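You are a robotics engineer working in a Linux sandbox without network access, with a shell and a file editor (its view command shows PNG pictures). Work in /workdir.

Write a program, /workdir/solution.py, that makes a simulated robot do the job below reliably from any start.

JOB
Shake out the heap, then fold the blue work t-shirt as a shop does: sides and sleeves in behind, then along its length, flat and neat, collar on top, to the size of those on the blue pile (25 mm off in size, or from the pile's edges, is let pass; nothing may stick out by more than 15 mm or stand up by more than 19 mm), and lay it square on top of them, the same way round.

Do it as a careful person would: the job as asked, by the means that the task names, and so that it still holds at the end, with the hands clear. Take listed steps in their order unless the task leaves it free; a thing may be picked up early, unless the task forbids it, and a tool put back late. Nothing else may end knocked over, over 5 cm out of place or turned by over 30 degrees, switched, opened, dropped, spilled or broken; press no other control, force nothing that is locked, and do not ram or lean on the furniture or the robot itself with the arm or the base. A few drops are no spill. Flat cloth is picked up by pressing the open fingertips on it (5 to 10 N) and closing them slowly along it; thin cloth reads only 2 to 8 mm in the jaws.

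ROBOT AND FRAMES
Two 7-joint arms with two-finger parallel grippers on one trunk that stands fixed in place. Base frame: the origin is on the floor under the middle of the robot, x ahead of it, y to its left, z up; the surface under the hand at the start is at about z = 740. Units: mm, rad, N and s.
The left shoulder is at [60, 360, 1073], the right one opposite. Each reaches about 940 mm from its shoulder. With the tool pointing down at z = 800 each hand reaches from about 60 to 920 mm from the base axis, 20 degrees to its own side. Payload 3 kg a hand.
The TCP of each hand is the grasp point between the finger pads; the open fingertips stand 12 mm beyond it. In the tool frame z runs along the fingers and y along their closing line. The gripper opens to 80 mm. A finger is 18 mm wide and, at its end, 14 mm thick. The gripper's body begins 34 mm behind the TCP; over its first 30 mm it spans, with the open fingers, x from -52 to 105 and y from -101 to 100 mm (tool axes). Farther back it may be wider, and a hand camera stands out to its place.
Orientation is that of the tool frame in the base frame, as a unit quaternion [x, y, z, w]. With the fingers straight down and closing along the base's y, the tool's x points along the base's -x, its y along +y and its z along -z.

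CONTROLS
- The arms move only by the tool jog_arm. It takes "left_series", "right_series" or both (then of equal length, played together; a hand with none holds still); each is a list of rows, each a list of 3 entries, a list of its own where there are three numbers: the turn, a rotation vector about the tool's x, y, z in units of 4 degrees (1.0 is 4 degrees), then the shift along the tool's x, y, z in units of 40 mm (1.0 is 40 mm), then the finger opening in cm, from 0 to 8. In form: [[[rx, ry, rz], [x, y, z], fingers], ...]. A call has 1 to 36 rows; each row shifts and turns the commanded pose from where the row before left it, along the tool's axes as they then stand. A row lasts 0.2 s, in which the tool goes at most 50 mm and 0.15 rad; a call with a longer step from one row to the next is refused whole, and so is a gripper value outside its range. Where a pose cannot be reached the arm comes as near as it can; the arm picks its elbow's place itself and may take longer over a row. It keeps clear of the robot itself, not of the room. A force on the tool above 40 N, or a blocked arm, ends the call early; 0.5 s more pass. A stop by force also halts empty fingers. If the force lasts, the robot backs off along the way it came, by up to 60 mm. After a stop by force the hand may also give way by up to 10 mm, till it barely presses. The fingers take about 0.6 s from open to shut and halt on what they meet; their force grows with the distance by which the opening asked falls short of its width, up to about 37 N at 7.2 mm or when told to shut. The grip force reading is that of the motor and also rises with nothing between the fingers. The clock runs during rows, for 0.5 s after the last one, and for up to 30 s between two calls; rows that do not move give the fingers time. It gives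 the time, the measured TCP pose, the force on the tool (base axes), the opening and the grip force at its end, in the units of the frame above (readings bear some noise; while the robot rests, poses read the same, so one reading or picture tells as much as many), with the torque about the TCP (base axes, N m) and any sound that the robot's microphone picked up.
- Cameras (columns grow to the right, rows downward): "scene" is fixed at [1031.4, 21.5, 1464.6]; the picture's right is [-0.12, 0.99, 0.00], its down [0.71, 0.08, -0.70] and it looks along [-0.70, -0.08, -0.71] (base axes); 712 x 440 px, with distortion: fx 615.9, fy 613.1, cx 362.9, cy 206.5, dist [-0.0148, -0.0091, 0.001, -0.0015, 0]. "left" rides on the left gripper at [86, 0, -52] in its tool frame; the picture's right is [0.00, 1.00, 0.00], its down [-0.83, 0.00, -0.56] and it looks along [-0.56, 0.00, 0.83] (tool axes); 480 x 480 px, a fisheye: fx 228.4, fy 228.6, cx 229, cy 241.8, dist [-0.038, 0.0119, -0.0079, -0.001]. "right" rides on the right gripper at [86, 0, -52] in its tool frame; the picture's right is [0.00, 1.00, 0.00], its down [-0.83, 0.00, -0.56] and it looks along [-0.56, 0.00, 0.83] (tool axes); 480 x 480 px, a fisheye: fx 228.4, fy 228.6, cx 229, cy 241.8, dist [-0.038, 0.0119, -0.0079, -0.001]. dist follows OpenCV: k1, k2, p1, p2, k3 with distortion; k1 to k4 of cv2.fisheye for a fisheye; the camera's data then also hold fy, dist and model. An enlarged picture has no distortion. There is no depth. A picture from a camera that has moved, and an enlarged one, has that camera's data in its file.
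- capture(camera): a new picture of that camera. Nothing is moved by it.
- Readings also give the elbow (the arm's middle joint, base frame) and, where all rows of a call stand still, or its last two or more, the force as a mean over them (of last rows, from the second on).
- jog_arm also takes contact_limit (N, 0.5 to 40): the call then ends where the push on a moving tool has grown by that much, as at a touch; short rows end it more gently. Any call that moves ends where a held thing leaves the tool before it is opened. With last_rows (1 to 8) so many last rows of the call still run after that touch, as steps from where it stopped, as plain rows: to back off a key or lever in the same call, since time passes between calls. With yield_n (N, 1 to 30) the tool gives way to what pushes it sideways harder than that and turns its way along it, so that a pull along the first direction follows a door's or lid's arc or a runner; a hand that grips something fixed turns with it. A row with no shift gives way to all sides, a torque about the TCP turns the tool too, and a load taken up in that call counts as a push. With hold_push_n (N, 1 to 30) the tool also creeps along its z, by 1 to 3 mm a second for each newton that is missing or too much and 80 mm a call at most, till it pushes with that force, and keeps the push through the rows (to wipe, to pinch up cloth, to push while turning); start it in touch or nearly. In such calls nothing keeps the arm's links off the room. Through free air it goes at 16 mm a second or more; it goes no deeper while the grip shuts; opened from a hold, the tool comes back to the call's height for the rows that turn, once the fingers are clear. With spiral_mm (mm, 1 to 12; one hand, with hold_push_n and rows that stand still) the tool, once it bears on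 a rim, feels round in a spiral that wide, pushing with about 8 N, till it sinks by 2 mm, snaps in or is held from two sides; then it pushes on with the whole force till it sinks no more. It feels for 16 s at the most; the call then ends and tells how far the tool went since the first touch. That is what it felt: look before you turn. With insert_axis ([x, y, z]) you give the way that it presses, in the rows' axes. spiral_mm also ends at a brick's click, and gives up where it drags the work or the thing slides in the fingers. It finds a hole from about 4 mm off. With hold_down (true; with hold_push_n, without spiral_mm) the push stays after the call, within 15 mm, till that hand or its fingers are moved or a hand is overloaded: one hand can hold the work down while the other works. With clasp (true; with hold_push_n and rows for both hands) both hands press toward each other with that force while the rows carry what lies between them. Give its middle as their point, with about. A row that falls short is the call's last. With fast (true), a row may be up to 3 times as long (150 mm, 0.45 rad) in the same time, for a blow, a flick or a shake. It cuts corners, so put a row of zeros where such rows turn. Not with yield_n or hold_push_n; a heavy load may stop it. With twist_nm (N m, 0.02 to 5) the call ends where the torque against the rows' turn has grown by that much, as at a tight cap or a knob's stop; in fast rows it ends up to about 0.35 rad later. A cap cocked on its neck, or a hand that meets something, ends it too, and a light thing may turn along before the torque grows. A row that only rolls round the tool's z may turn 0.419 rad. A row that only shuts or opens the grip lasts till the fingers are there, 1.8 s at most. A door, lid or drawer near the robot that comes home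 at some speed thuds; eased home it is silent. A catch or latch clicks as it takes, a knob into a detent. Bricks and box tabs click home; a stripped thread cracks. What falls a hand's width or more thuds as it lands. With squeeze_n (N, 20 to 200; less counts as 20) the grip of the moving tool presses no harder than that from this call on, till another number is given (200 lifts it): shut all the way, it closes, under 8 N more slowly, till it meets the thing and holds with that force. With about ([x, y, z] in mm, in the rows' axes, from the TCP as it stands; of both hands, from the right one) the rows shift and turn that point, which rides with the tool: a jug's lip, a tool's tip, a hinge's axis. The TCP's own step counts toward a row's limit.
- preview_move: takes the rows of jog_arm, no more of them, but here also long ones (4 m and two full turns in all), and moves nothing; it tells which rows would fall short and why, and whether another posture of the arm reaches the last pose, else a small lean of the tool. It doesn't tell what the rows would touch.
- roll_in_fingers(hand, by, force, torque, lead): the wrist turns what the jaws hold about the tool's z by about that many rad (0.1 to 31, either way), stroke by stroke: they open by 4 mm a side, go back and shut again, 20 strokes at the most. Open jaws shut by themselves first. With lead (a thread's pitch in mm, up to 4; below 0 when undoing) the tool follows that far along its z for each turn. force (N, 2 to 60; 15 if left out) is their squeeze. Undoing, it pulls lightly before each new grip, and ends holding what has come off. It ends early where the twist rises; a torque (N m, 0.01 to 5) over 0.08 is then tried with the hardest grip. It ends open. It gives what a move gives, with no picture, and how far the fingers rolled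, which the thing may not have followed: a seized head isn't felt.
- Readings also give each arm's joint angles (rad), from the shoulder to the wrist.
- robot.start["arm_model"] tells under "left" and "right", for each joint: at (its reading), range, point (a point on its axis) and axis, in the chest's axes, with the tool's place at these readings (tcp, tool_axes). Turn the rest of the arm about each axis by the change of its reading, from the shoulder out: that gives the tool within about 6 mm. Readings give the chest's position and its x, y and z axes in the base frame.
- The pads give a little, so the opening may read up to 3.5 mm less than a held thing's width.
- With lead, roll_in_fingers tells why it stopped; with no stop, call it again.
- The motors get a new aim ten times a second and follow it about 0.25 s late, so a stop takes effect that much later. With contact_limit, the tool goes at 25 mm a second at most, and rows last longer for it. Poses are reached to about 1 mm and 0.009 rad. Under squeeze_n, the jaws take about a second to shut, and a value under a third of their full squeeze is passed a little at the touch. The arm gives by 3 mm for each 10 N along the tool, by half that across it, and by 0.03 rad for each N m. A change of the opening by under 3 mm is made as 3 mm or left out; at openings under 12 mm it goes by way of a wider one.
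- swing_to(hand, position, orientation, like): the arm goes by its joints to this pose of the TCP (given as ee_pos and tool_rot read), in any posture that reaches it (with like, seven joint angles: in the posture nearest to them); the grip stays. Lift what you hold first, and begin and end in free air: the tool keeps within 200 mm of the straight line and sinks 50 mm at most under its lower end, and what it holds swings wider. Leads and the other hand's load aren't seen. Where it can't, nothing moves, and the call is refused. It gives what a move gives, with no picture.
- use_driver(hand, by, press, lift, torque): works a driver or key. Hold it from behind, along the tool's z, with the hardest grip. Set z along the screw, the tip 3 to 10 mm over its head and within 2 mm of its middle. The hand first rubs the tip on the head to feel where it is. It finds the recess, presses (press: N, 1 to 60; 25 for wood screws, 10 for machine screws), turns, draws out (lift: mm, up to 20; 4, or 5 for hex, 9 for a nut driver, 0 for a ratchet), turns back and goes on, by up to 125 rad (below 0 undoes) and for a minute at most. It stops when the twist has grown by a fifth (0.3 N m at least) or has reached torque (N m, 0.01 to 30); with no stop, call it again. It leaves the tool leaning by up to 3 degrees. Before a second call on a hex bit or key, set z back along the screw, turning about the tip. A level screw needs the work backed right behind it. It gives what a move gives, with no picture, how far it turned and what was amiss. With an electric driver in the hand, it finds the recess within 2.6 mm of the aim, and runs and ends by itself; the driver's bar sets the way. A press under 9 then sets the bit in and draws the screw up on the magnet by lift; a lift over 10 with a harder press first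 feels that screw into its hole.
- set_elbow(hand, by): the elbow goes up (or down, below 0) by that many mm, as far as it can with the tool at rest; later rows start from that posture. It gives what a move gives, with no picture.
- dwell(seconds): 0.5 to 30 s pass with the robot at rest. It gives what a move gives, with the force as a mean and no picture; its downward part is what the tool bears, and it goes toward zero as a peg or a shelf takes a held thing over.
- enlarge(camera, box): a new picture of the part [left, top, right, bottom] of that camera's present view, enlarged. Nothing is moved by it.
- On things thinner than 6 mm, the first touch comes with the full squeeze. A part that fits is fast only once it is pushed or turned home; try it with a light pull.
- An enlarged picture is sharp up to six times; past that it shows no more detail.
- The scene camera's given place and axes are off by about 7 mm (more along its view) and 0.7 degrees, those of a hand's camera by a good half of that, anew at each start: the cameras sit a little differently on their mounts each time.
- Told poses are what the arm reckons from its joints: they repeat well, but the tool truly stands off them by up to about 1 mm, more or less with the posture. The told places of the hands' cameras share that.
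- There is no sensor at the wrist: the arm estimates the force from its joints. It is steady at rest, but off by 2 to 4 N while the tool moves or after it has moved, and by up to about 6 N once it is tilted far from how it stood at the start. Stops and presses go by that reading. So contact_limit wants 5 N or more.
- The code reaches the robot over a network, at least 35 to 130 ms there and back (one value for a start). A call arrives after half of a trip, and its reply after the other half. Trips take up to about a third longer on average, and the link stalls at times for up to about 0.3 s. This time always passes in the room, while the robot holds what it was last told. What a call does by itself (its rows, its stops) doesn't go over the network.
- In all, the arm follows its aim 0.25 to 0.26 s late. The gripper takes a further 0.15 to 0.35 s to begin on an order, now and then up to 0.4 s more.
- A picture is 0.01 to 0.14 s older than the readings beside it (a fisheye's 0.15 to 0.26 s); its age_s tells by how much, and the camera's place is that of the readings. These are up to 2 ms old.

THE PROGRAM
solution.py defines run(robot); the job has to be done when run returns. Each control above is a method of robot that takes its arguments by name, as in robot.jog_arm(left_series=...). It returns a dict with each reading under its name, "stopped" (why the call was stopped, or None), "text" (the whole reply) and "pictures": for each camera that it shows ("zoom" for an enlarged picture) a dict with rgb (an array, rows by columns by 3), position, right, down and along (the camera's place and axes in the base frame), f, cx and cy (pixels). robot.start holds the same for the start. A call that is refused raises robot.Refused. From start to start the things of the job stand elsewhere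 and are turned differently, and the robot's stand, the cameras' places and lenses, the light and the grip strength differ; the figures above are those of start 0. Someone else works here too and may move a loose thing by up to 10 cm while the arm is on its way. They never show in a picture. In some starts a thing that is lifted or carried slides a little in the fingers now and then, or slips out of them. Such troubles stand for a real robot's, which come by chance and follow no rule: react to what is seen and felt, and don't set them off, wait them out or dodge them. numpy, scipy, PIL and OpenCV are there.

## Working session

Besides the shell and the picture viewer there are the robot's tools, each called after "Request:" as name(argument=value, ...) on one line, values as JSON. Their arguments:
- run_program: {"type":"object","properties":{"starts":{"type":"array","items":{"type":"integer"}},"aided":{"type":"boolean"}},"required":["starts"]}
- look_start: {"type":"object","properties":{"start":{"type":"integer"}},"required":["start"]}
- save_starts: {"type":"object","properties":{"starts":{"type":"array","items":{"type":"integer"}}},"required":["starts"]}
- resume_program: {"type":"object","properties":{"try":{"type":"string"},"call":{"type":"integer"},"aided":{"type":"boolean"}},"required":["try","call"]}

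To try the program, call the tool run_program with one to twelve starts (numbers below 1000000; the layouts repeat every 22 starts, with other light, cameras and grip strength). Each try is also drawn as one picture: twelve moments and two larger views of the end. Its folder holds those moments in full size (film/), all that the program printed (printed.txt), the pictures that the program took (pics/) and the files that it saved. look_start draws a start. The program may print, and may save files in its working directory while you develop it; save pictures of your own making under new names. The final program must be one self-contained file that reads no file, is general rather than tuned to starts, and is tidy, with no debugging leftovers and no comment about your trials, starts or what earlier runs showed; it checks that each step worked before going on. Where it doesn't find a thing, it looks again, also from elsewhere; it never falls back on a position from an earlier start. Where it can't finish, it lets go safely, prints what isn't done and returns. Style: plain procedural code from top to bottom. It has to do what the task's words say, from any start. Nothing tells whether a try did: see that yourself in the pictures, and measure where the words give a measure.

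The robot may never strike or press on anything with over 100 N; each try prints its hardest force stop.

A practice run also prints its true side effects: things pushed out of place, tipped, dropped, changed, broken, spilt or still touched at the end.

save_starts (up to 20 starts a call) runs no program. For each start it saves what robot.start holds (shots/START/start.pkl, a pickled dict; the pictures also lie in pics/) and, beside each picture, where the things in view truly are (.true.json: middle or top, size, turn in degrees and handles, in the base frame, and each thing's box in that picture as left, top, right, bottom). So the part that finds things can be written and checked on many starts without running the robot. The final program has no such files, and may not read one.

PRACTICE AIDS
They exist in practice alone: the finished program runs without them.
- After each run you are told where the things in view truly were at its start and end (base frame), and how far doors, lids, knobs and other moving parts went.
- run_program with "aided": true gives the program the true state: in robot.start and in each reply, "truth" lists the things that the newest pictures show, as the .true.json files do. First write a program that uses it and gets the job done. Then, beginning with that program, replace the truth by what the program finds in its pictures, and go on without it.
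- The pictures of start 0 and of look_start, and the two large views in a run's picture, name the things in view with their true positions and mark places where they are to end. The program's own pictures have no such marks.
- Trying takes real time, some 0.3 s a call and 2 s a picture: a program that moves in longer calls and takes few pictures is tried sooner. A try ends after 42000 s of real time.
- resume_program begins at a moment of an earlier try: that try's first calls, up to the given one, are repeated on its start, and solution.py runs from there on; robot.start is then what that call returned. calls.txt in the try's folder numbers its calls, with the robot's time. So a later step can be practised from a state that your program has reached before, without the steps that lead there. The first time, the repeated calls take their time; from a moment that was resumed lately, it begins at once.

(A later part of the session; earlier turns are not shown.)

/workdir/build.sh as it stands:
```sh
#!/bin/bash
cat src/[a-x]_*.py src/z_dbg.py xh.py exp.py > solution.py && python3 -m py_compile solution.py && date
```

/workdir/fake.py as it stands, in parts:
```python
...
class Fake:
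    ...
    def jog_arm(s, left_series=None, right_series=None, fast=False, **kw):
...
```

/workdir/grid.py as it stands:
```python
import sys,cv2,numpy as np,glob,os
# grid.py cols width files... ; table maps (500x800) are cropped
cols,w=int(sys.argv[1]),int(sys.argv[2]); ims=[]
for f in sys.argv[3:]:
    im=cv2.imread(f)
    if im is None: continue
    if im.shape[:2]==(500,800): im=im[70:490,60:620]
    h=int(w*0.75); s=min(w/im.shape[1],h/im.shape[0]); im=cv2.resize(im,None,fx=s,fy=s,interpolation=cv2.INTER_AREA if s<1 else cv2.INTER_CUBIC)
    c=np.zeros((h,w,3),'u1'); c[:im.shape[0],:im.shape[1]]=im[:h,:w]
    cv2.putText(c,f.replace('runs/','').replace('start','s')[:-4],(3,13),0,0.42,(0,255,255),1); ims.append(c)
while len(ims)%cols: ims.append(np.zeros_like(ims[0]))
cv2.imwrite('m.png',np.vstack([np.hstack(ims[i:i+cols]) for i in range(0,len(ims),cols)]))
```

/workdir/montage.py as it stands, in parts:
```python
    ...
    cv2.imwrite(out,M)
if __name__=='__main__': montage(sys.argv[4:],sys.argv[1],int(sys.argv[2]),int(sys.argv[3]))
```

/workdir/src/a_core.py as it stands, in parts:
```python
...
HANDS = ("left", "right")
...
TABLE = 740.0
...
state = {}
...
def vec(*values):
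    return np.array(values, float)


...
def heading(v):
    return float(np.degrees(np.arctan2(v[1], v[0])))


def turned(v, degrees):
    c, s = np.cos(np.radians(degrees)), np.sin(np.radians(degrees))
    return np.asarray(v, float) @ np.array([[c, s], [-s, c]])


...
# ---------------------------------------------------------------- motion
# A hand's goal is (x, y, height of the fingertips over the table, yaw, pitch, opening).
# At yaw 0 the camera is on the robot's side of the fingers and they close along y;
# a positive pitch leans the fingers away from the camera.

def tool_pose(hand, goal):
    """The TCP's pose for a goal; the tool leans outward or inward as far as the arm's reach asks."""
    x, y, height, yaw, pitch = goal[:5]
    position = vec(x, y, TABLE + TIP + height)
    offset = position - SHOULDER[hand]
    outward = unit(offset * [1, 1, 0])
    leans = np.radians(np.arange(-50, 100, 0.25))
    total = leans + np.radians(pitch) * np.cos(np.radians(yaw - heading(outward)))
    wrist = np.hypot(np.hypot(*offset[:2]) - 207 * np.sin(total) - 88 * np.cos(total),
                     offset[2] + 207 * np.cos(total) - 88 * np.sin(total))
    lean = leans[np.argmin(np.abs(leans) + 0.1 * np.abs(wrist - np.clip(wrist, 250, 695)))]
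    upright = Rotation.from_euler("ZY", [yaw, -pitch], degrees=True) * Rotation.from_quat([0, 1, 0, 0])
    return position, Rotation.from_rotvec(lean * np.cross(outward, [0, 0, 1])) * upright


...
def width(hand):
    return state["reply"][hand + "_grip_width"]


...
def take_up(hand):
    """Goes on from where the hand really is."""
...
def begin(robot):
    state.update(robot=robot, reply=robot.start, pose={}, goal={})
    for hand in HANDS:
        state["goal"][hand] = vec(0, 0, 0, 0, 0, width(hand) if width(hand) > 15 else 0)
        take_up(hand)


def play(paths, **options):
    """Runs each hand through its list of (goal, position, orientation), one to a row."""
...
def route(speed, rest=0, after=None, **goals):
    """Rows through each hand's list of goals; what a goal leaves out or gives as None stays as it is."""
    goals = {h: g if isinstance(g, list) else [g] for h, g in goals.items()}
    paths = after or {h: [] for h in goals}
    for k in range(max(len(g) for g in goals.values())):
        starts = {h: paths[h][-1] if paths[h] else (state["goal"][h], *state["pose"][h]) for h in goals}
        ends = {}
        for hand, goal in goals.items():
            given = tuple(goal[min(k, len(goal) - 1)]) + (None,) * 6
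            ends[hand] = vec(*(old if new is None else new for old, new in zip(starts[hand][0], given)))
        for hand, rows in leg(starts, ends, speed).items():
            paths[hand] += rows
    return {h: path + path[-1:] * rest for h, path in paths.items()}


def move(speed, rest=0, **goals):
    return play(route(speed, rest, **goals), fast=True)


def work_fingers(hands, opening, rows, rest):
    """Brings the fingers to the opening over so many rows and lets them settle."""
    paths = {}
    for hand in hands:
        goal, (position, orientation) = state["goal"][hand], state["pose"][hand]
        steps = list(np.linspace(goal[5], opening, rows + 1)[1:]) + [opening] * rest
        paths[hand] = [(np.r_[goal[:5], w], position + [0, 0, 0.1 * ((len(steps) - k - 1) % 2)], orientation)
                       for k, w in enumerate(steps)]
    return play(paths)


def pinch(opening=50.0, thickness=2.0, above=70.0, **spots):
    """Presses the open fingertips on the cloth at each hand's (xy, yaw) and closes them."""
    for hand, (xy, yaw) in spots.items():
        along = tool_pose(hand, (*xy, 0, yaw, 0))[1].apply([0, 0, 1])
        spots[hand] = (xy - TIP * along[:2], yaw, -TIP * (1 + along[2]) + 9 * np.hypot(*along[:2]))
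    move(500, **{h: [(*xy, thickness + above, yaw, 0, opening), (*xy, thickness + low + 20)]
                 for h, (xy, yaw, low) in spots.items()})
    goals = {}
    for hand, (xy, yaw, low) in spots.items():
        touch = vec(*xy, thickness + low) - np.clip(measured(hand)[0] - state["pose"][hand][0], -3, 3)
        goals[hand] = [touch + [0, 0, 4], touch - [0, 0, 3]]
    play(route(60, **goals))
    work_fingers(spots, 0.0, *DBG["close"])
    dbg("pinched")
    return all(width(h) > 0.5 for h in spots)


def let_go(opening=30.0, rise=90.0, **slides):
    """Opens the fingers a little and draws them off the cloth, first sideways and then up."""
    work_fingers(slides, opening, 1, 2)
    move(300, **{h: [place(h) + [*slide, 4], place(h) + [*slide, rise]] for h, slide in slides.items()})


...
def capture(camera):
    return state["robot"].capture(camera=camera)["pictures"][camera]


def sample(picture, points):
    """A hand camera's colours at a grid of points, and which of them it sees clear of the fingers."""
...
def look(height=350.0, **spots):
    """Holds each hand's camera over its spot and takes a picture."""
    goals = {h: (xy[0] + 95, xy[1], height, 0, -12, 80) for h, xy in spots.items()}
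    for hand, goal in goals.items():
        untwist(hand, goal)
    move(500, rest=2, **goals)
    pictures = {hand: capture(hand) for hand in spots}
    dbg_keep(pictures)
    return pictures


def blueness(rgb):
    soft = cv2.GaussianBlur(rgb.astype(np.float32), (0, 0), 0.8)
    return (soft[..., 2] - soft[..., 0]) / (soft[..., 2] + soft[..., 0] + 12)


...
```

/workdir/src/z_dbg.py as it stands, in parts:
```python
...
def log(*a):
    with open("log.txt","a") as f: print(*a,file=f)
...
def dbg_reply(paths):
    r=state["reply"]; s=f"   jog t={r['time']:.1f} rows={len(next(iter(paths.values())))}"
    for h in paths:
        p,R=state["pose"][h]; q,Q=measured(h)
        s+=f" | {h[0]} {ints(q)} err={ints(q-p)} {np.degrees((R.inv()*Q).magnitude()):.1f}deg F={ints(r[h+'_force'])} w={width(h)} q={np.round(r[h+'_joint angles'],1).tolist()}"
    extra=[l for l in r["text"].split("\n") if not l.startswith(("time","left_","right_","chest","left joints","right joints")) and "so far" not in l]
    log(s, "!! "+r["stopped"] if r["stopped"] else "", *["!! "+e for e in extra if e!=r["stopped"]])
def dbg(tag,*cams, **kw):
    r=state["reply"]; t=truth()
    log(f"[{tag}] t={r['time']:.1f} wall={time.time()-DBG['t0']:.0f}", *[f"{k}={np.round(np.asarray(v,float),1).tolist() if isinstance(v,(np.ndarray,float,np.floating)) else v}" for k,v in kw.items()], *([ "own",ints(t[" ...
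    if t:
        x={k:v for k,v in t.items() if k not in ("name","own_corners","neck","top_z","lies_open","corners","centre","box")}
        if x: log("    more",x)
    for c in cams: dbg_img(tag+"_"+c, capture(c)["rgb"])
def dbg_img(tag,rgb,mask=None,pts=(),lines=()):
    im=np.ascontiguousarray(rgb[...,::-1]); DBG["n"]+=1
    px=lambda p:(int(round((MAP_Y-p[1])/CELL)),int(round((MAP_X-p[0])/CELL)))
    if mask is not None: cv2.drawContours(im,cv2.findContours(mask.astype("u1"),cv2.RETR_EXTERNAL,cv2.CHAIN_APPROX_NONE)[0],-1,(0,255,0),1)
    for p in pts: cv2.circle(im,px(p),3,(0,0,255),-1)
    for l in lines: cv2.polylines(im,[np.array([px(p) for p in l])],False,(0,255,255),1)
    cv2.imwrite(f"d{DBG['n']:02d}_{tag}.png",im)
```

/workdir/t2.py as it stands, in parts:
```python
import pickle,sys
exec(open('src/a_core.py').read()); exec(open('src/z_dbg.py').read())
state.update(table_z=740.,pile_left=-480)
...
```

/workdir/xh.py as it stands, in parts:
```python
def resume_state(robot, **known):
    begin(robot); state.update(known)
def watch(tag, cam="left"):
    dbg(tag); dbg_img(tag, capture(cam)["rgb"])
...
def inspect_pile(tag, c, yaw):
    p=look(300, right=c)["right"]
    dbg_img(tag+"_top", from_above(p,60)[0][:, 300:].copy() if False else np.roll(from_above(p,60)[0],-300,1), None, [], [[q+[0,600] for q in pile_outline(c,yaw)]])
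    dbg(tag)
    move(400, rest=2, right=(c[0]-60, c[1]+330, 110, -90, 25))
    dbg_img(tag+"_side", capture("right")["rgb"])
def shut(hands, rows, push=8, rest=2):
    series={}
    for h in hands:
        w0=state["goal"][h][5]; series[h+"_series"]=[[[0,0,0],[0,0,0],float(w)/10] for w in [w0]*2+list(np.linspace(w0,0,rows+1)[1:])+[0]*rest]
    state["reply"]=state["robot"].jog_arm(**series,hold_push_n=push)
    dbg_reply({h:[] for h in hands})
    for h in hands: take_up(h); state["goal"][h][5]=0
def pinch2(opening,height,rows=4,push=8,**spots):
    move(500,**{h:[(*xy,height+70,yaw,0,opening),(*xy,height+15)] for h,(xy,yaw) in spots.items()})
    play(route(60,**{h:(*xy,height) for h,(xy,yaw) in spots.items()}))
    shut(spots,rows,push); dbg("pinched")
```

```bash
cd /workdir && cut -c1-260 runs/013_start3/log.txt; python3 grid.py 3 620 runs/013_start3/d*.png
```

```text
   jog t=156.3 rows=7 | l [500, 249, 1081] err=[0, -1, -1] 0.3deg F=[2, 0, -1] w=80.0 q=[0.3, -0.3, -0.1, 2.4, 0.4, 1.0, -1.6] 
   jog t=158.2 rows=6 | r [529, -60, 777] err=[1, 0, 1] 0.3deg F=[0, 1, 0] w=79.7 q=[1.0, 0.6, -0.4, 2.2, 0.5, 0.5, 0.2] 
   jog t=159.2 rows=2 | r [529, -60, 764] err=[1, 0, 3] 0.5deg F=[0, 0, 8] w=79.7 q=[1.0, 0.6, -0.4, 2.1, 0.5, 0.4, 0.2] 
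   jog t=162.9 rows=0 | r [530, -58, 765] err=[2, 2, 4] 0.4deg F=[2, 2, 8] w=7.4 q=[1.0, 0.6, -0.4, 2.1, 0.5, 0.5, 0.2] 
[pinched] t=162.9 wall=145 own [[697, 75, 743], [684, 4, 752], [512, 24, 746], [521, 140, 752]] neck [678, 59, 764] top 790.0 open 0.24
   jog t=166.5 rows=11 | r [527, -71, 778] err=[-1, -1, -4] 0.1deg F=[1, 2, 0] w=7.0 q=[1.0, 0.6, -0.4, 2.2, 0.5, 0.5, 0.2] | l [500, 99, 952] err=[0, -1, 0] 0.3deg F=[0, 0, -1] w=80.0 q=[0.4, 0.0, 0.1, 2.4, 0.6, 0.6, -1.5] 
[lift] t=166.5 wall=243 own [[695, 67, 743], [681, -7, 753], [509, 12, 746], [520, 132, 753]] neck [675, 49, 763] top 800.0 open 0.24
   jog t=169.2 rows=10 | r [514, -422, 774] err=[-1, -2, -3] 0.4deg F=[1, 3, -1] w=7.0 q=[0.4, 0.4, -0.4, 2.5, 0.6, 0.3, -0.5] | l [500, -61, 1052] err=[0, -1, 0] 0.3deg F=[-1, 0, -1] w=80.0 q=[0.6, 0.1, 0.2, 2.1, 0.4, 0.8, -1.1] 
[drag] t=169.2 wall=317 own [[683, -267, 745], [666, -350, 755], [495, -340, 747], [500, -210, 753]] neck [659, -297, 757] top 797.0 open 0.24
   jog t=172.0 rows=10 | r [510, -642, 836] err=[0, -2, -1] 0.4deg F=[0, 1, 1] w=7.0 q=[0.0, 0.4, -0.6, 2.3, 0.4, 0.5, -0.9] | l [501, -201, 1053] err=[1, -1, 1] 0.2deg F=[1, 0, -4] w=80.0 q=[0.7, 0.4, 0.2, 1.7, 0.2, 0.8, -0.8] 
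[step] t=172.0 wall=398 own [[675, -471, 745], [646, -552, 773], [489, -562, 795], [490, -426, 754]] neck [647, -530, 760] top 858.0 open 0.21
   jog t=174.4 rows=9 | r [502, -852, 815] err=[0, -2, 1] 0.3deg F=[1, 6, 2] w=7.4 q=[-0.4, 0.8, -0.5, 1.7, 0.5, 0.8, -1.1] 
[on] t=174.4 wall=473 own [[674, -638, 800], [634, -747, 804], [477, -770, 800], [479, -608, 804]] neck [643, -729, 797] top 839.0 open 0.23
   jog t=176.5 rows=3 | r [502, -852, 814] err=[0, -2, 0] 0.3deg F=[1, 0, 1] w=30.1 q=[-0.4, 0.8, -0.5, 1.7, 0.5, 0.8, -1.1] 
   jog t=177.7 rows=3 | r [502, -871, 903] err=[0, -1, -1] 0.3deg F=[1, 1, 0] w=30.4 q=[-0.4, 0.7, -0.6, 1.7, 0.4, 0.9, -1.1] 
   jog t=179.2 rows=5 | l [500, 199, 1081] err=[0, -1, -1] 0.6deg F=[1, -2, 0] w=80.0 q=[0.3, -0.3, -0.1, 2.4, 0.4, 1.0, -1.5] 
   jog t=180.9 rows=5 | r [603, -728, 1051] err=[-1, -1, -1] 0.2deg F=[0, 1, 0] w=79.7 q=[-0.1, 0.5, -0.6, 1.4, 0.2, 1.4, -0.7] 
[end] t=180.9 wall=575 own [[674, -639, 800], [634, -747, 804], [477, -769, 799], [479, -609, 804]] neck [643, -729, 796] top 839.0 open 0.24
   jog t=184.2 rows=9 | r [448, -398, 859] err=[-1, -2, -3] 0.4deg F=[0, 2, 0] w=79.7 q=[1.7, 0.9, -1.4, 2.7, 0.9, 0.6, 1.1] 
```

View /workdir/m.png

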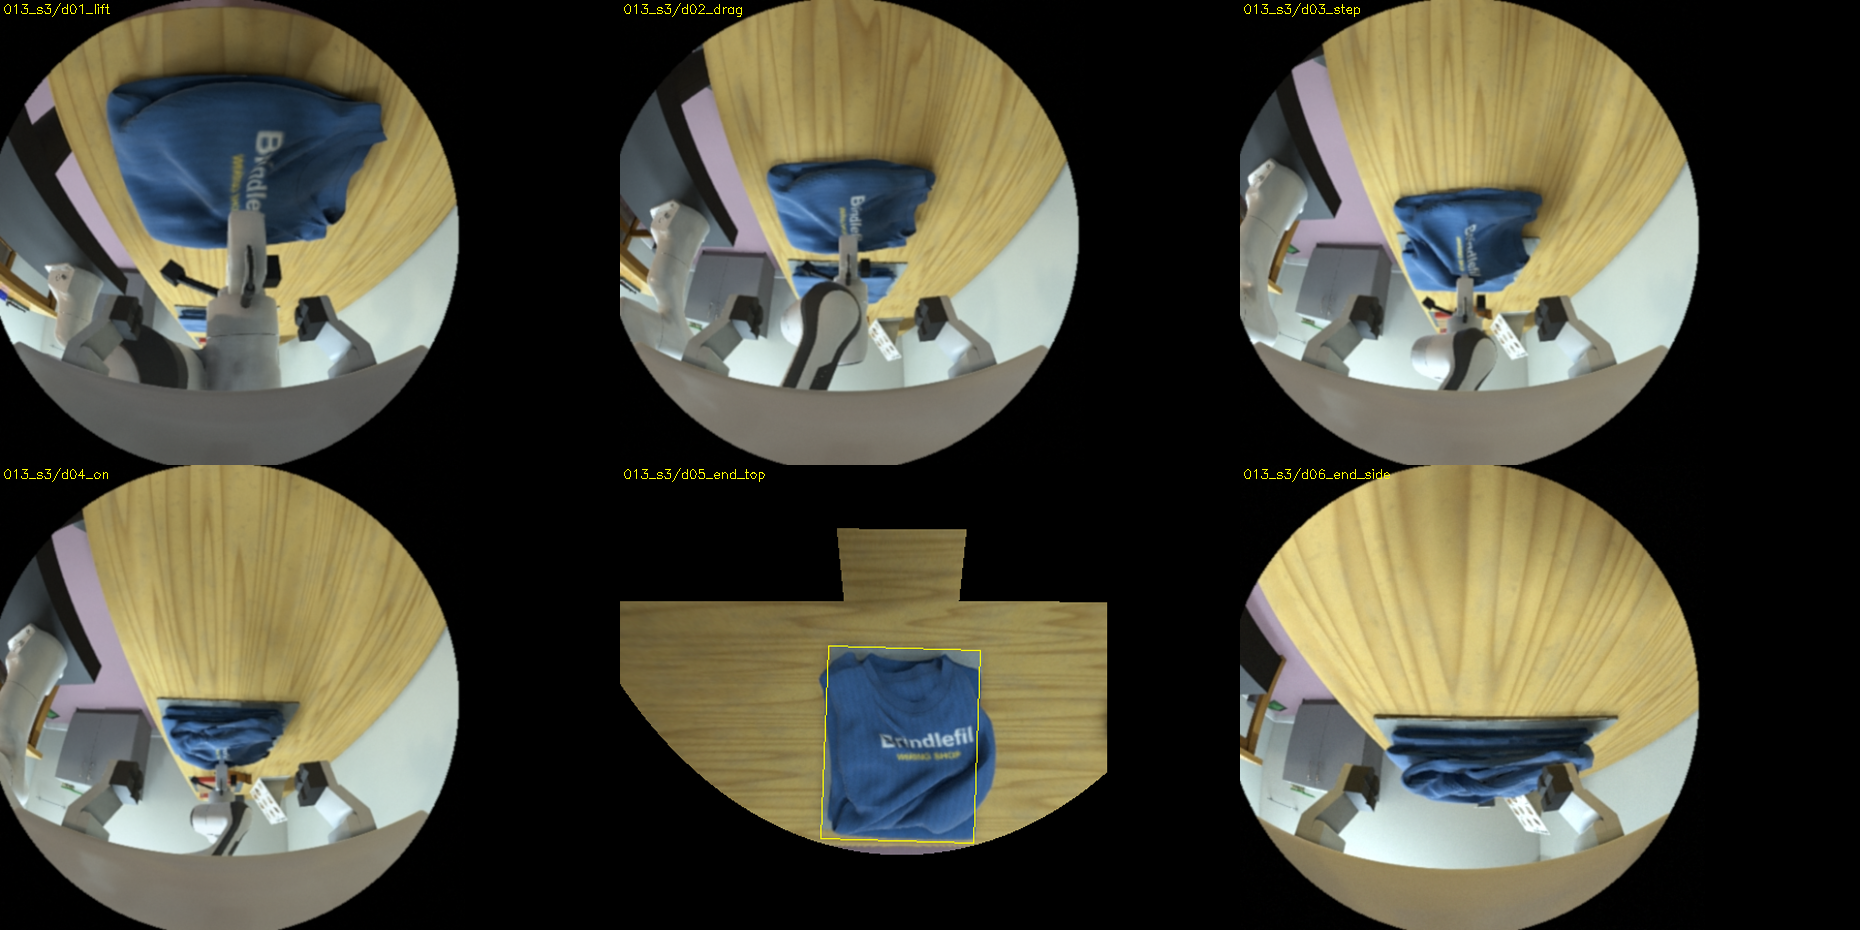

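```bash
cd /workdir && python3 - <<'EOF'
s=open('src/a_core.py').read()
s=s.replace('''# A hand's goal is (x, y, height of the fingertips over the table, yaw, pitch, opening).
# At yaw 0 the camera is on the robot's side of the fingers and they close along y;
# a positive pitch leans the fingers away from the camera.''','''# A hand's goal is (x, y, height of the fingertips over the table, yaw, pitch, opening, roll).
# At yaw 0 the camera is on the robot's side of the fingers and they close along y; a positive
# pitch points the fingers away from the camera, a positive roll to its left.''')
s=s.replace('''    x, y, height, yaw, pitch = goal[:5]
''','''    x, y, height, yaw, pitch, _, roll = (*goal, 0, 0)[:7]
    tilt = np.r_[turned(np.radians([pitch, roll]), yaw), 0]
''')
s=s.replace("total = leans + np.radians(pitch) * np.cos(np.radians(yaw - heading(outward)))","total = leans + tilt @ outward")
s=s.replace('''    upright = Rotation.from_euler("ZY", [yaw, -pitch], degrees=True) * Rotation.from_quat([0, 1, 0, 0])
    return position, Rotation.from_rotvec(lean * np.cross(outward, [0, 0, 1])) * upright''','''    upright = Rotation.from_euler("z", yaw, degrees=True) * Rotation.from_quat([0, 1, 0, 0])
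    return position, Rotation.from_rotvec(np.cross(tilt + lean * outward, [0, 0, 1])) * upright''')
s=s.replace("width(hand) if width(hand) > 15 else 0)","width(hand) if width(hand) > 22 else 0, 0)")
s=s.replace("+ (None,) * 6","+ (None,) * 7").replace("np.r_[goal[:5], w]","np.r_[goal[:5], w, goal[6]]")
s=s.replace("(*xy, thickness + above, yaw, 0, opening)","(*xy, thickness + above, yaw, 0, opening, 0)").replace("0, -12, 80)","0, -12, 80, 0)")
open('src/a_core.py','w').write(s)
s=open('xh.py').read()
s=s.replace("def pinch2(opening,height,rows=4,push=8,**spots):","def pinch2(opening,height,rows=4,push=8,roll=0,**spots):").replace("yaw,0,opening),","yaw,0,opening,roll),")
s=s.replace('''    move(400, rest=2, right=(c[0]-60, c[1]+330, 110, -90, 25))
    dbg_img(tag+"_side", capture("right")["rgb"])''','''    move(500, rest=1, right=(c[0]-40, c[1]+230, 100, -60, 10))
    dbg_img(tag+"_side", capture("right")["rgb"])''')
open('xh.py','w').write(s)
EOF
cat > exp.py <<'EOF'
def run(robot):
    resume_state(robot, near=286., left=228., pile_left=-561.)
    c,yaw=vec(509,-727),-2
    move(500, left=(500,150,250,-90,20))
    spot=vec(518,-80+22)
    pinch2(64,8,roll=11,push=10,right=(spot,0))
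    if width("right")<1: return
    move(100,rest=1,right=(518,-70,30,0,0,0,25)); watch("lift")
    if width("right")<1: return
    move(250, rest=0, right=[(518,-100,28),(508,-420,28)], left=[(None,),(500,-60,300)])
    move(150, rest=1, right=[(505,-520,110),(503,-640,120)], left=[(None,),(500,-200,300)])
    watch("step")
    move(150, rest=1, right=[(500,-720,85),(495,-842,62)])
    watch("on")
    let_go(40,right=(0,-20))
    move(500,left=(500,200,330))
    inspect_pile("end",c,yaw)
EOF
./build.sh
```

```text
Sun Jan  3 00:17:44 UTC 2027
```

Request:
resume_program(try="011_start3", call=66, aided=true)

```text
start 3: the program ran to its end; ended at 180 s after 18 calls; force stops 0; side effects: none; picture: runs/014_start3/film.png
truly, at the start (base frame, mm): blue work t-shirt middle [585.0, 31.0, 784.0], its own corners (two of the hem, then the upper outer ends) [[567.0, 124.0, 744.0], [605.0, 22.0, 742.0], [449.0, 98.0, 752.0], [638.0, 105.0, 741.0]], the middle of its top edge [564.0, -83.0, 744.0], 12% lying open
truly, at the end (base frame, mm): blue work t-shirt middle [497.0, -720.0, 804.0], its own corners (two of the hem, then the upper outer ends) [[670.0, -622.0, 802.0], [624.0, -719.0, 799.0], [479.0, -745.0, 801.0], [469.0, -593.0, 802.0]], the middle of its top edge [626.0, -700.0, 792.0], 23% lying open; folded blue t-shirt middle [526.0, -726.0, 757.0], turned -94.0 degrees; folded blue t-shirt middle [509.0, -731.0, 777.0], turned -92.0 degrees; shirt board middle [516.0, -724.0, 744.0], turned -93.0 degrees
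```

```bash
cd /workdir && cut -c1-230 runs/014_start3/log.txt; python3 grid.py 3 560 runs/014_start3/d*.png
```

```text
   jog t=155.7 rows=7 | l [500, 150, 1001] err=[0, 0, -1] 0.4deg F=[2, -1, -2] w=80.0 q=[0.3, -0.1, 0.1, 2.4, 0.5, 0.8, -1.6] 
   jog t=157.6 rows=6 | r [518, -58, 775] err=[0, 0, 0] 0.4deg F=[1, 2, 0] w=63.7 q=[1.0, 0.6, -0.3, 2.2, 0.9, 0.4, -0.2] 
   jog t=158.5 rows=2 | r [519, -58, 761] err=[1, 0, 1] 0.5deg F=[0, 1, 3] w=63.7 q=[0.9, 0.6, -0.3, 2.2, 0.9, 0.4, -0.2] 
   jog t=162.9 rows=0 | r [520, -55, 763] err=[2, 3, 3] 0.7deg F=[1, 5, 12] w=7.7 q=[0.9, 0.6, -0.3, 2.2, 0.9, 0.4, -0.2] 
[pinched] t=162.9 wall=180 own [[697, 84, 743], [685, 12, 751], [513, 30, 746], [521, 148, 753]] neck [678, 68, 764] top 790.0 open 0.24
   jog t=164.1 rows=3 | r [516, -73, 777] err=[-2, -3, -5] 0.8deg F=[0, 2, -1] w=7.0 q=[0.7, 0.5, -0.1, 2.2, 1.2, 0.4, -0.6] 
[lift] t=164.1 wall=217 own [[695, 76, 744], [682, 0, 753], [508, 17, 746], [518, 138, 753]] neck [675, 56, 763] top 799.0 open 0.24
   jog t=166.3 rows=8 | r [507, -423, 778] err=[-1, -3, -2] 0.5deg F=[1, 2, 0] w=7.0 q=[0.2, 0.5, -0.4, 2.4, 1.0, 0.7, -1.1] | l [500, -61, 1053] err=[0, -1, 1] 0.3deg F=[1, 0, -1] w=80.0 q=[0.5, 0.1, 0.3, 2.1, 0.3, 0.8, -1.1] 
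   jog t=169.1 rows=11 | r [504, -642, 871] err=[0, -2, -1] 0.7deg F=[1, 3, -2] w=7.0 q=[-0.0, 0.5, -0.7, 2.1, 0.7, 1.1, -1.1] | l [500, -201, 1053] err=[0, -1, 1] 0.3deg F=[-2, 0, -1] w=80.0 q=[0.6, 0.4, 0.3, 1.7, 0.2, 0.8, -0.8]
[step] t=169.1 wall=360 own [[669, -471, 746], [636, -562, 769], [487, -567, 795], [478, -443, 754]] neck [636, -527, 768] top 891.0 open 0.2
   jog t=171.6 rows=9 | r [496, -843, 815] err=[1, -1, 1] 0.5deg F=[0, 5, 0] w=7.4 q=[-0.5, 1.0, -0.6, 1.4, 0.7, 1.4, -1.3] 
[on] t=171.6 wall=443 own [[670, -622, 802], [623, -719, 799], [481, -748, 806], [469, -593, 802]] neck [622, -699, 796] top 837.0 open 0.22
   jog t=173.2 rows=3 | r [496, -844, 815] err=[1, -2, 1] 0.5deg F=[2, 2, 2] w=40.3 q=[-0.5, 1.0, -0.6, 1.4, 0.7, 1.4, -1.3] 
   jog t=174.4 rows=3 | r [496, -864, 905] err=[1, -2, 1] 0.6deg F=[1, 2, -1] w=40.3 q=[-0.5, 0.9, -0.7, 1.3, 0.7, 1.5, -1.2] 
   jog t=175.9 rows=5 | l [500, 199, 1082] err=[0, -1, 0] 0.7deg F=[1, -2, -1] w=80.0 q=[0.2, -0.3, 0.0, 2.4, 0.4, 1.0, -1.6] 
   jog t=177.6 rows=5 | r [605, -728, 1051] err=[1, 0, -1] 0.5deg F=[1, 2, -1] w=80.0 q=[0.1, 0.6, -0.9, 1.4, 0.3, 1.4, -0.8] 
[end] t=177.6 wall=516 own [[670, -622, 802], [624, -719, 799], [479, -745, 801], [469, -593, 802]] neck [626, -700, 792] top 837.0 open 0.23
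   jog t=179.4 rows=6 | r [468, -499, 850] err=[-1, -2, -2] 0.6deg F=[0, 1, 1] w=80.0 q=[0.9, 0.3, -1.1, 2.7, 0.5, 0.2, 0.4] 
```

View /workdir/m.png

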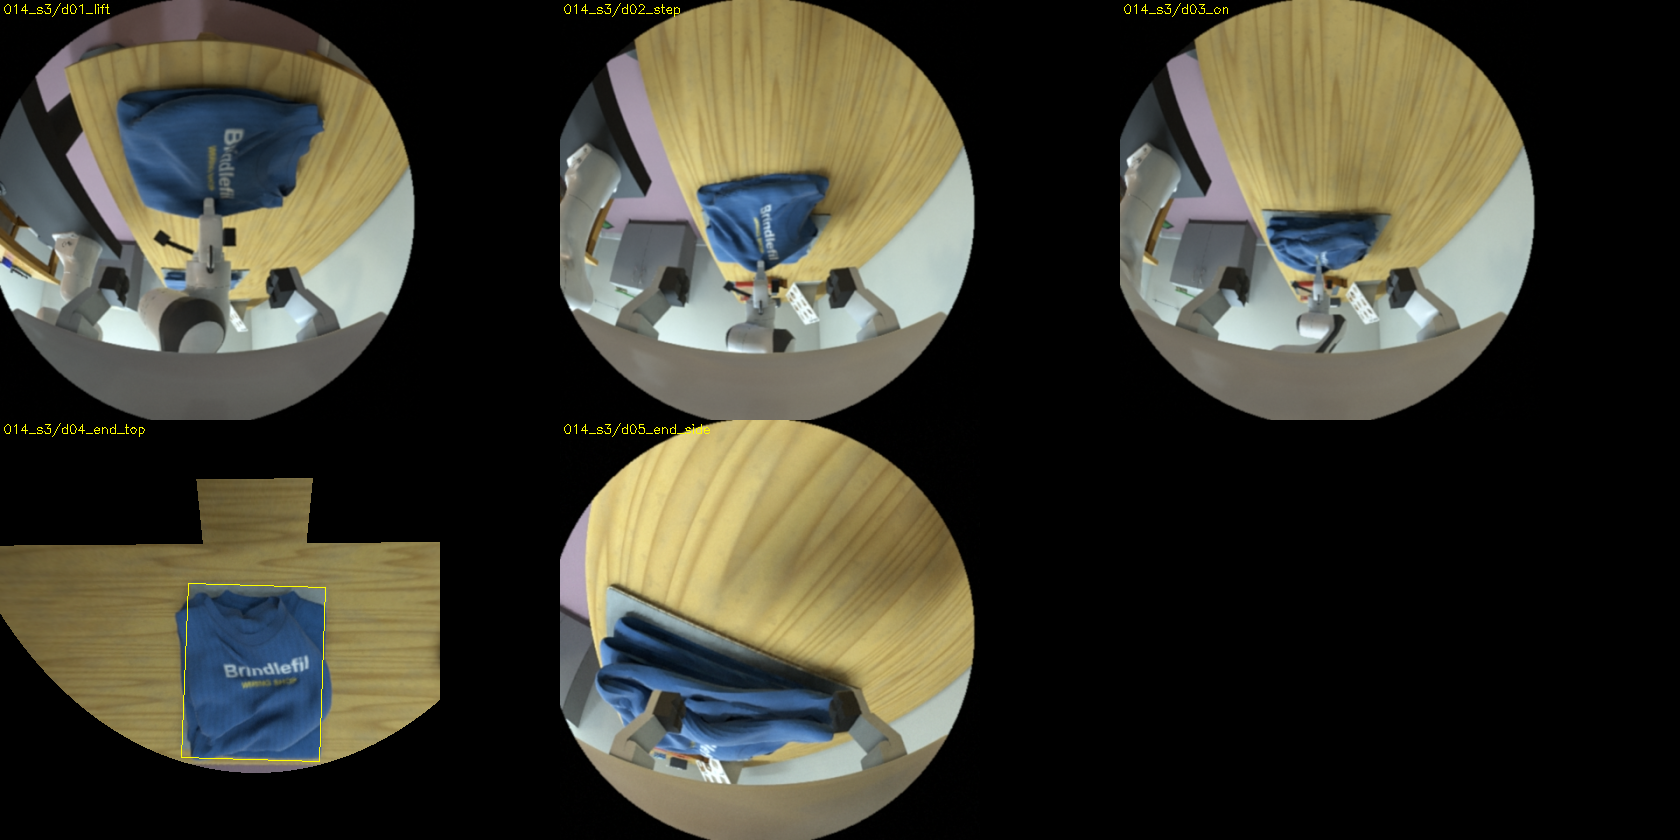

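```bash
cd /workdir && cat >> xh.py <<'EOF'
def views(tag,hand,c,h=230,yaw=0):
    P=[]
    for dx,dy in ((60,110),(60,0),(60,-110),(150,0),(-10,0)):
        move(600,rest=2,**{hand:(c[0]+dx,c[1]+dy,h,yaw,-12,80,0)}); P.append(capture(hand))
    pickle.dump((P,c,state["reply"].get("truth")),open(f"views_{tag}.pkl","wb"))
EOF
cat > exp.py <<'EOF'
def run(robot):
    resume_state(robot, near=286., left=228., pile_left=-561.)
    c,yaw=vec(509,-727),-2
    views("table","left",vec(529,48),190)
    move(500, left=(500,150,250,-90,20))
    spot=vec(518,-80+22)
    pinch2(64,8,roll=11,push=10,right=(spot,0))
    if width("right")<1: return
    move(250, rest=0, right=[(518,-100,28,0,0,0,15),(508,-380,28)], left=[(None,),(500,-60,300)])
    L=-589
    move(150, rest=1, right=[(505,-440,130),(503,-520,227),(503,L-135,227)], left=[(None,),(None,),(500,-200,300)])
    watch("step")
    move(100, rest=1, right=[(500,L-182,167),(498,L-226,107)])
    watch("half")
    move(100, rest=1, right=[(497,L-250,67),(497,L-253,60)])
    watch("on")
    let_go(40,right=(0,-20))
    move(500,left=(500,200,330))
    views("pile","right",c,240)
    inspect_pile("end",c,yaw)
EOF
./build.sh
```

```text
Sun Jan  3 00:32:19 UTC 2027
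```

Request:
resume_program(try="011_start3", call=66, aided=true)

```text
start 3: the program ran to its end; ended at 195 s after 38 calls; force stops 0; side effects: none; picture: runs/015_start3/film.png
truly, at the start (base frame, mm): blue work t-shirt middle [585.0, 31.0, 784.0], its own corners (two of the hem, then the upper outer ends) [[567.0, 124.0, 744.0], [605.0, 22.0, 742.0], [449.0, 98.0, 752.0], [638.0, 105.0, 741.0]], the middle of its top edge [564.0, -83.0, 744.0], 12% lying open
truly, at the end (base frame, mm): blue work t-shirt middle [496.0, -721.0, 805.0], its own corners (two of the hem, then the upper outer ends) [[672.0, -625.0, 795.0], [590.0, -736.0, 789.0], [479.0, -746.0, 802.0], [477.0, -591.0, 801.0]], the middle of its top edge [633.0, -714.0, 789.0], 23% lying open; folded blue t-shirt middle [509.0, -727.0, 777.0], turned -92.0 degrees; folded blue t-shirt middle [526.0, -726.0, 757.0], turned -94.0 degrees; shirt board middle [516.0, -724.0, 744.0], turned -93.0 degrees
```

```bash
cd /workdir && grep -E '^\[|!!' runs/015_start3/log.txt | cut -c1-230; python3 grid.py 3 560 runs/015_start3/d*.png
```

```text
   jog t=168.5 rows=0 | r [522, -54, 763] err=[4, 4, 3] 1.0deg F=[0, 0, 5] w=16.6 q=[0.9, 0.6, -0.3, 2.2, 0.9, 0.4, -0.2] !! stopped in row 5 (right hand): the held thing left the tool; the commanded pose is now the measured one
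[pinched] t=168.5 wall=133 own [[698, 85, 743], [685, 13, 752], [514, 35, 745], [522, 150, 752]] neck [679, 69, 765] top 790.0 open 0.24
[step] t=175.2 wall=333 own [[671, -582, 788], [586, -713, 814], [482, -663, 889], [471, -563, 778]] neck [618, -662, 819] top 1004.0 open 0.17
[half] t=177.7 wall=404 own [[670, -595, 797], [592, -717, 789], [479, -725, 816], [474, -573, 797]] neck [631, -686, 792] top 885.0 open 0.21
[on] t=179.3 wall=449 own [[672, -625, 795], [590, -736, 789], [480, -750, 802], [477, -592, 802]] neck [633, -716, 791] top 842.0 open 0.22
[end] t=192.9 wall=540 own [[672, -625, 795], [590, -736, 789], [479, -746, 802], [477, -591, 801]] neck [633, -714, 789] top 840.0 open 0.23
```

View /workdir/m.png

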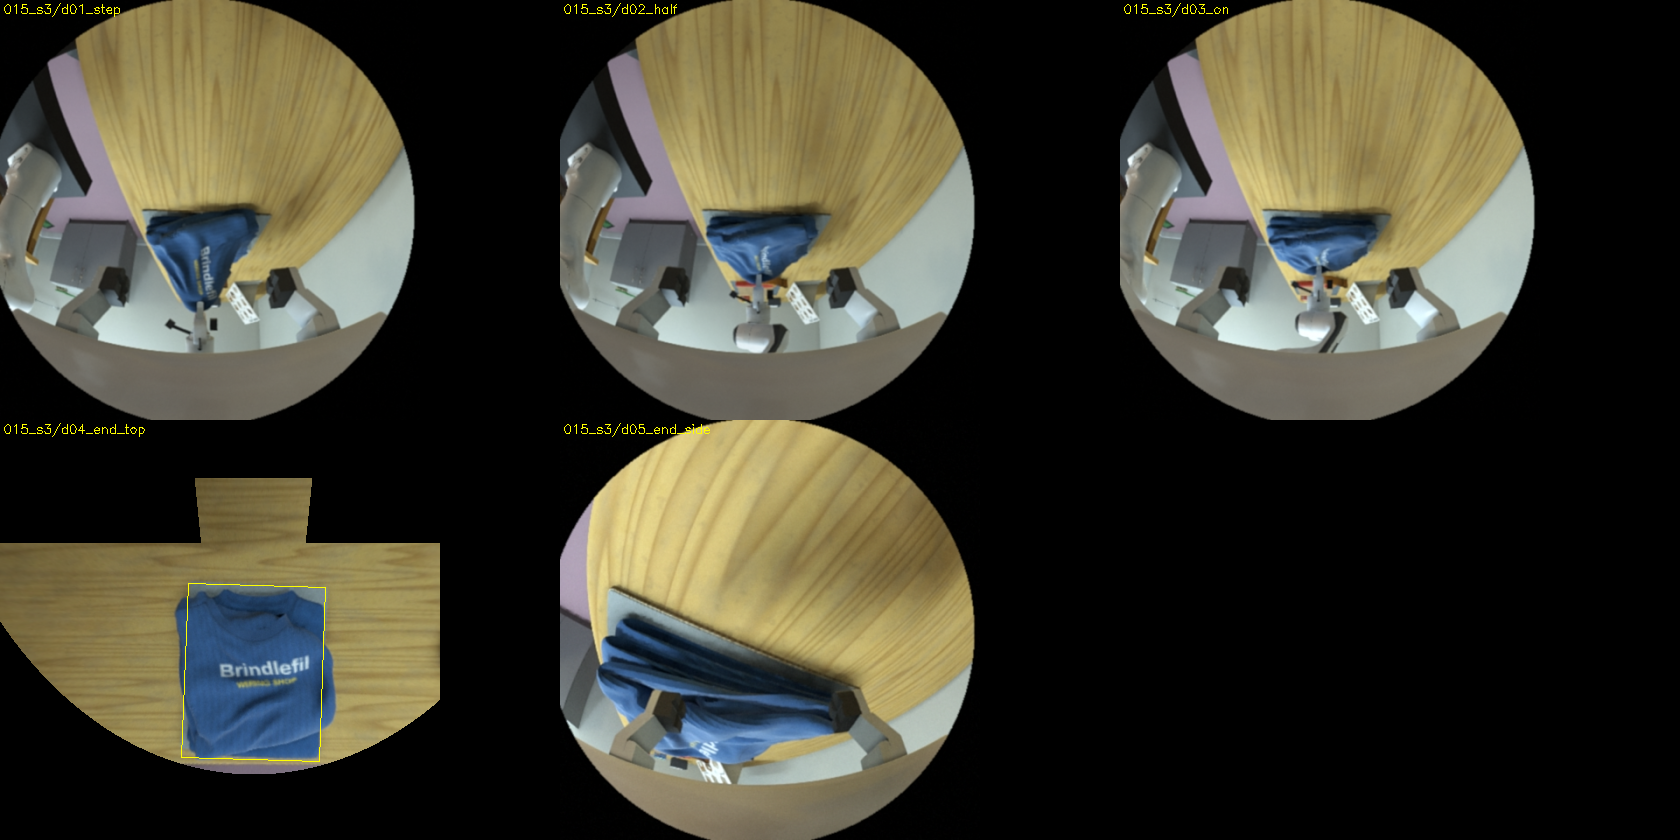

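```bash
cd /workdir && cat > hm.py <<'EOF'
import sys,pickle
exec(open('src/a_core.py').read())
def hmap(P,c,lo,hi,half=230,cell=2.0,win=5):
    n=int(2*half/cell); r,k=np.indices((n,n),dtype=np.float32); xy=np.stack([c[0]+half-cell*r,c[1]+half-cell*k],-1)
    H=np.arange(lo,hi,2.0); cost=[]; col=[]
    for h in H:
        pts=np.concatenate([xy,np.full((n,n,1),TABLE+h)],-1); G=[];W=[];C=[]
        for p in P:
            rgb,seen=sample(p,pts); g=np.log(rgb.astype('f4').sum(2)+20); w=cv2.erode(seen.astype('u1'),np.ones((15,15))).astype('f4')
            G.append(cv2.GaussianBlur(g,(0,0),0.9)-cv2.GaussianBlur(g,(0,0),5)); W.append(w); C.append(rgb*seen[...,None])
        G=np.array(G);W=np.array(W); N=W.sum(0); m=(G*W).sum(0)/np.maximum(N,1)
        v=((G-m)**2*W).sum(0)/np.maximum(N-1,1); e=(G**2*W).sum(0)/np.maximum(N,1)
        cost.append(np.where(N>1,cv2.GaussianBlur(v,(0,0),win)/(cv2.GaussianBlur(e,(0,0),win)+1e-6),1)); col.append(np.sum(C,0,dtype='f4')/np.maximum(np.sum([x.any(2) for x in C],0),1)[...,None])
    cost=np.array(cost); i=cost.argmin(0); col=np.array(col)
    return H[i],cost.min(0),np.take_along_axis(col,i[None,...,None],0)[0].astype('u1')
def show(f,lo,hi):
    P,c,t=pickle.load(open(f,'rb')); h,q,col=hmap(P,c,lo,hi)
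    im=cv2.applyColorMap(np.clip((h-lo-6)/55*255,0,255).astype('u1'),cv2.COLORMAP_JET); im[blueness(col)<0.1]//=4
    im=cv2.resize(im,None,fx=3,fy=3,interpolation=0); col=cv2.resize(np.clip(col[...,::-1]*1.4,0,255).astype('u1'),None,fx=3,fy=3,interpolation=cv2.INTER_CUBIC)
    for r in range(10,230,15):
        for k in range(10,230,15):
            if blueness(col[...,::-1])[3*r,3*k]>0.15: cv2.putText(im,str(int(h[r,k]-lo-6)),(3*k-8,3*r+4),0,0.4,(0,0,0),1)
    return np.hstack([col,im])
if __name__=='__main__':
    a=sys.argv[1:]; cv2.imwrite('m.png',np.vstack([show(f,*( (41,115) if 'pile' in f else (-6,66))) for f in a]))
EOF
time python3 hm.py runs/015_start3/views_table.pkl runs/015_start3/views_pile.pkl
```

```text
real	0m4.071s
user	0m3.724s
sys	0m0.307s
```

View /workdir/m.png

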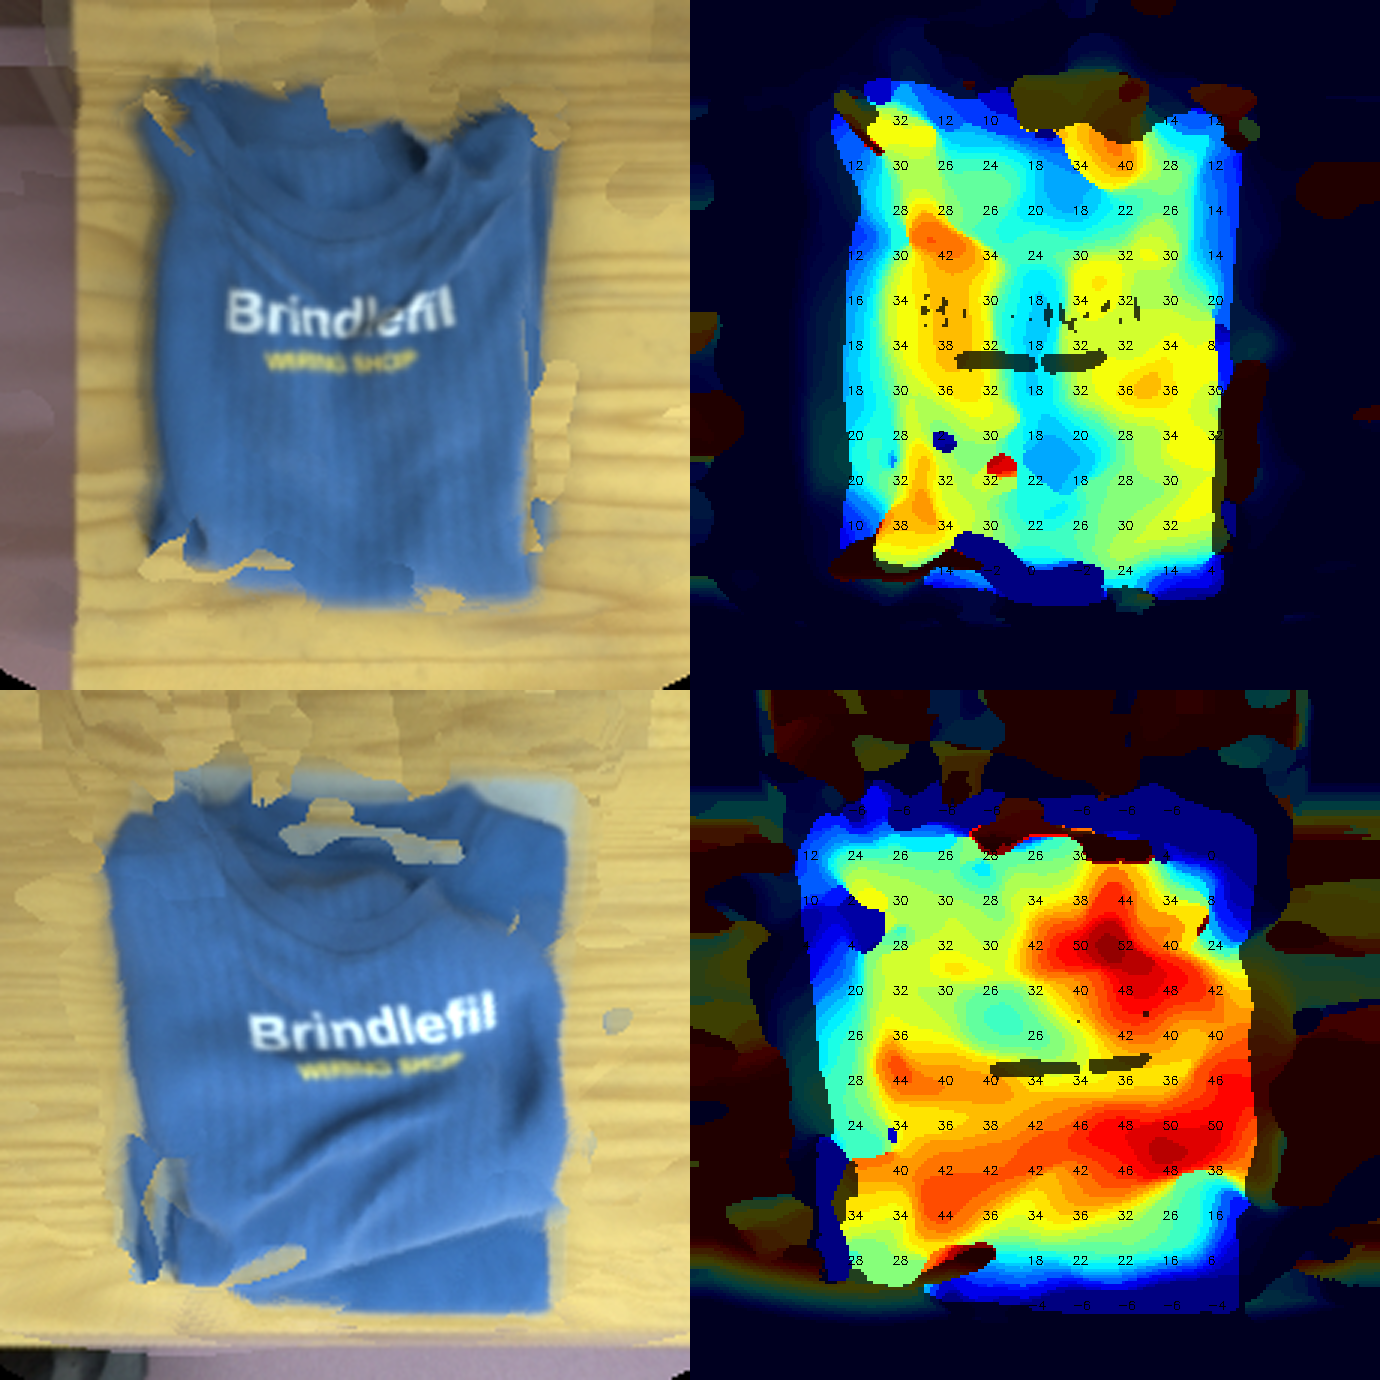

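```bash
cd /workdir && python3 - <<'EOF'
s=open('xh.py').read()
s=s[:s.index("def shut(")]+'''def shut(hands, rows, push=8, rest=2):
    for attempt in range(3):
        series={}
        for h in hands:
            w0=state["goal"][h][5] if attempt==0 else max(width(h)-2,0)
            series[h+"_series"]=[[[0,0,0],[0,0,0],float(w)/10] for w in [w0]*2+list(np.linspace(w0,0,rows+1)[1:])+[0]*rest]
        state["reply"]=state["robot"].jog_arm(**series,hold_push_n=push)
        dbg_reply({h:[] for h in hands})
        for h in hands: take_up(h); state["goal"][h][5]=0
        if not state["reply"]["stopped"]: break
        rows=1
def pinch2(opening,height,rows=4,push=8,**spots):
    move(500,**{h:[(*xy,height+70,yaw,0,opening,roll),(*xy,height+15)] for h,(xy,yaw,roll) in spots.items()})
    play(route(60,**{h:(*xy,height) for h,(xy,yaw,roll) in spots.items()}))
    shut(spots,rows,push); dbg("pinched")
def thing(name):
    return [(t["centre"],t["yaw"]) for t in state["reply"].get("truth",[]) if name in t["name"]]
'''+s[s.index("def views("):]
open('xh.py','w').write(s)
EOF
cat > exp.py <<'EOF'
def run(robot):
    resume_state(robot, near=286., left=228., pile_left=-561.)
    b=vec(516,-724); yaw=-3; out=turned([0,1],yaw)
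    move(500, left=(500,200,300,0,0), right=[(*(b-195*out),150,90+yaw,10,80),(*(b-195*out),20)])
    move(60,right=(None,None,3))
    far=b+out*440
    move(150,rest=1,right=tuple(far-170*out))
    move(300,right=[tuple(far-195*out),(None,None,150)])
    look(300,right=far); log(thing("folded"),thing("board"))
    c=vec(*max(thing("folded"),key=lambda t:t[0][2])[0][:2]); yaw=max(thing("folded"),key=lambda t:t[0][2])[1]+90
    up=turned([1,0],yaw); side=turned([0,1],yaw)
    spots={"left":vec(668,150),"right":vec(662,-58)}
    span=np.linalg.norm(spots["left"]-spots["right"])
    move(500,right=(620,-100,200,90,0),left=(620,180,200,-90,0))
    pinch2(64,8,push=10,left=(spots["left"],-90,-11),right=(spots["right"],90,11))
    def both(p,h,roll=0): return {"left":(*(p+side*span/2),h,yaw-90,0,0,-roll),"right":(*(p-side*span/2),h,yaw+90,0,0,roll)}
    def go(speed,rest,*st): move(speed,rest,**{h:[s[h] for s in st] for h in HANDS})
    m=(spots["left"]+spots["right"])/2; L=305
    go(200,1,both(m-[25,0],100),both(m-[110,0],230),both(m-[220,0],L+25),both(m-[250,0],L+85))
    watch("hang","scene")
    n=c-177*up
    go(200,2,both(n-5*up,L+85))
    watch("over","right")
    go(120,1,both(n,L+47),both(n+90*up,47+L-30),both(n+180*up,47+205),both(n+255*up,47+110,5),both(n+295*up,47+45,10),both(n+308*up,47+12,15))
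    dbg("down")
    let_go(30,left=45*up,right=45*up)
    move(500,left=(500,250,330,0,0))
    views("pile","right",c,240)
    log(thing("folded"),thing("board"))
    yaw=-3
    move(500,right=[(*(far+215*out),170,90+yaw,-33,80),(*(far+200*out),20)])
    move(60,right=(None,None,6))
    move(150,rest=1,right=tuple(b+166*out))
    move(300,right=[tuple(b+200*out),(None,None,170)])
    inspect_pile("end",vec(509,-727),-2)
EOF
./build.sh
```

```text
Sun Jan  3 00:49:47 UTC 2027
```

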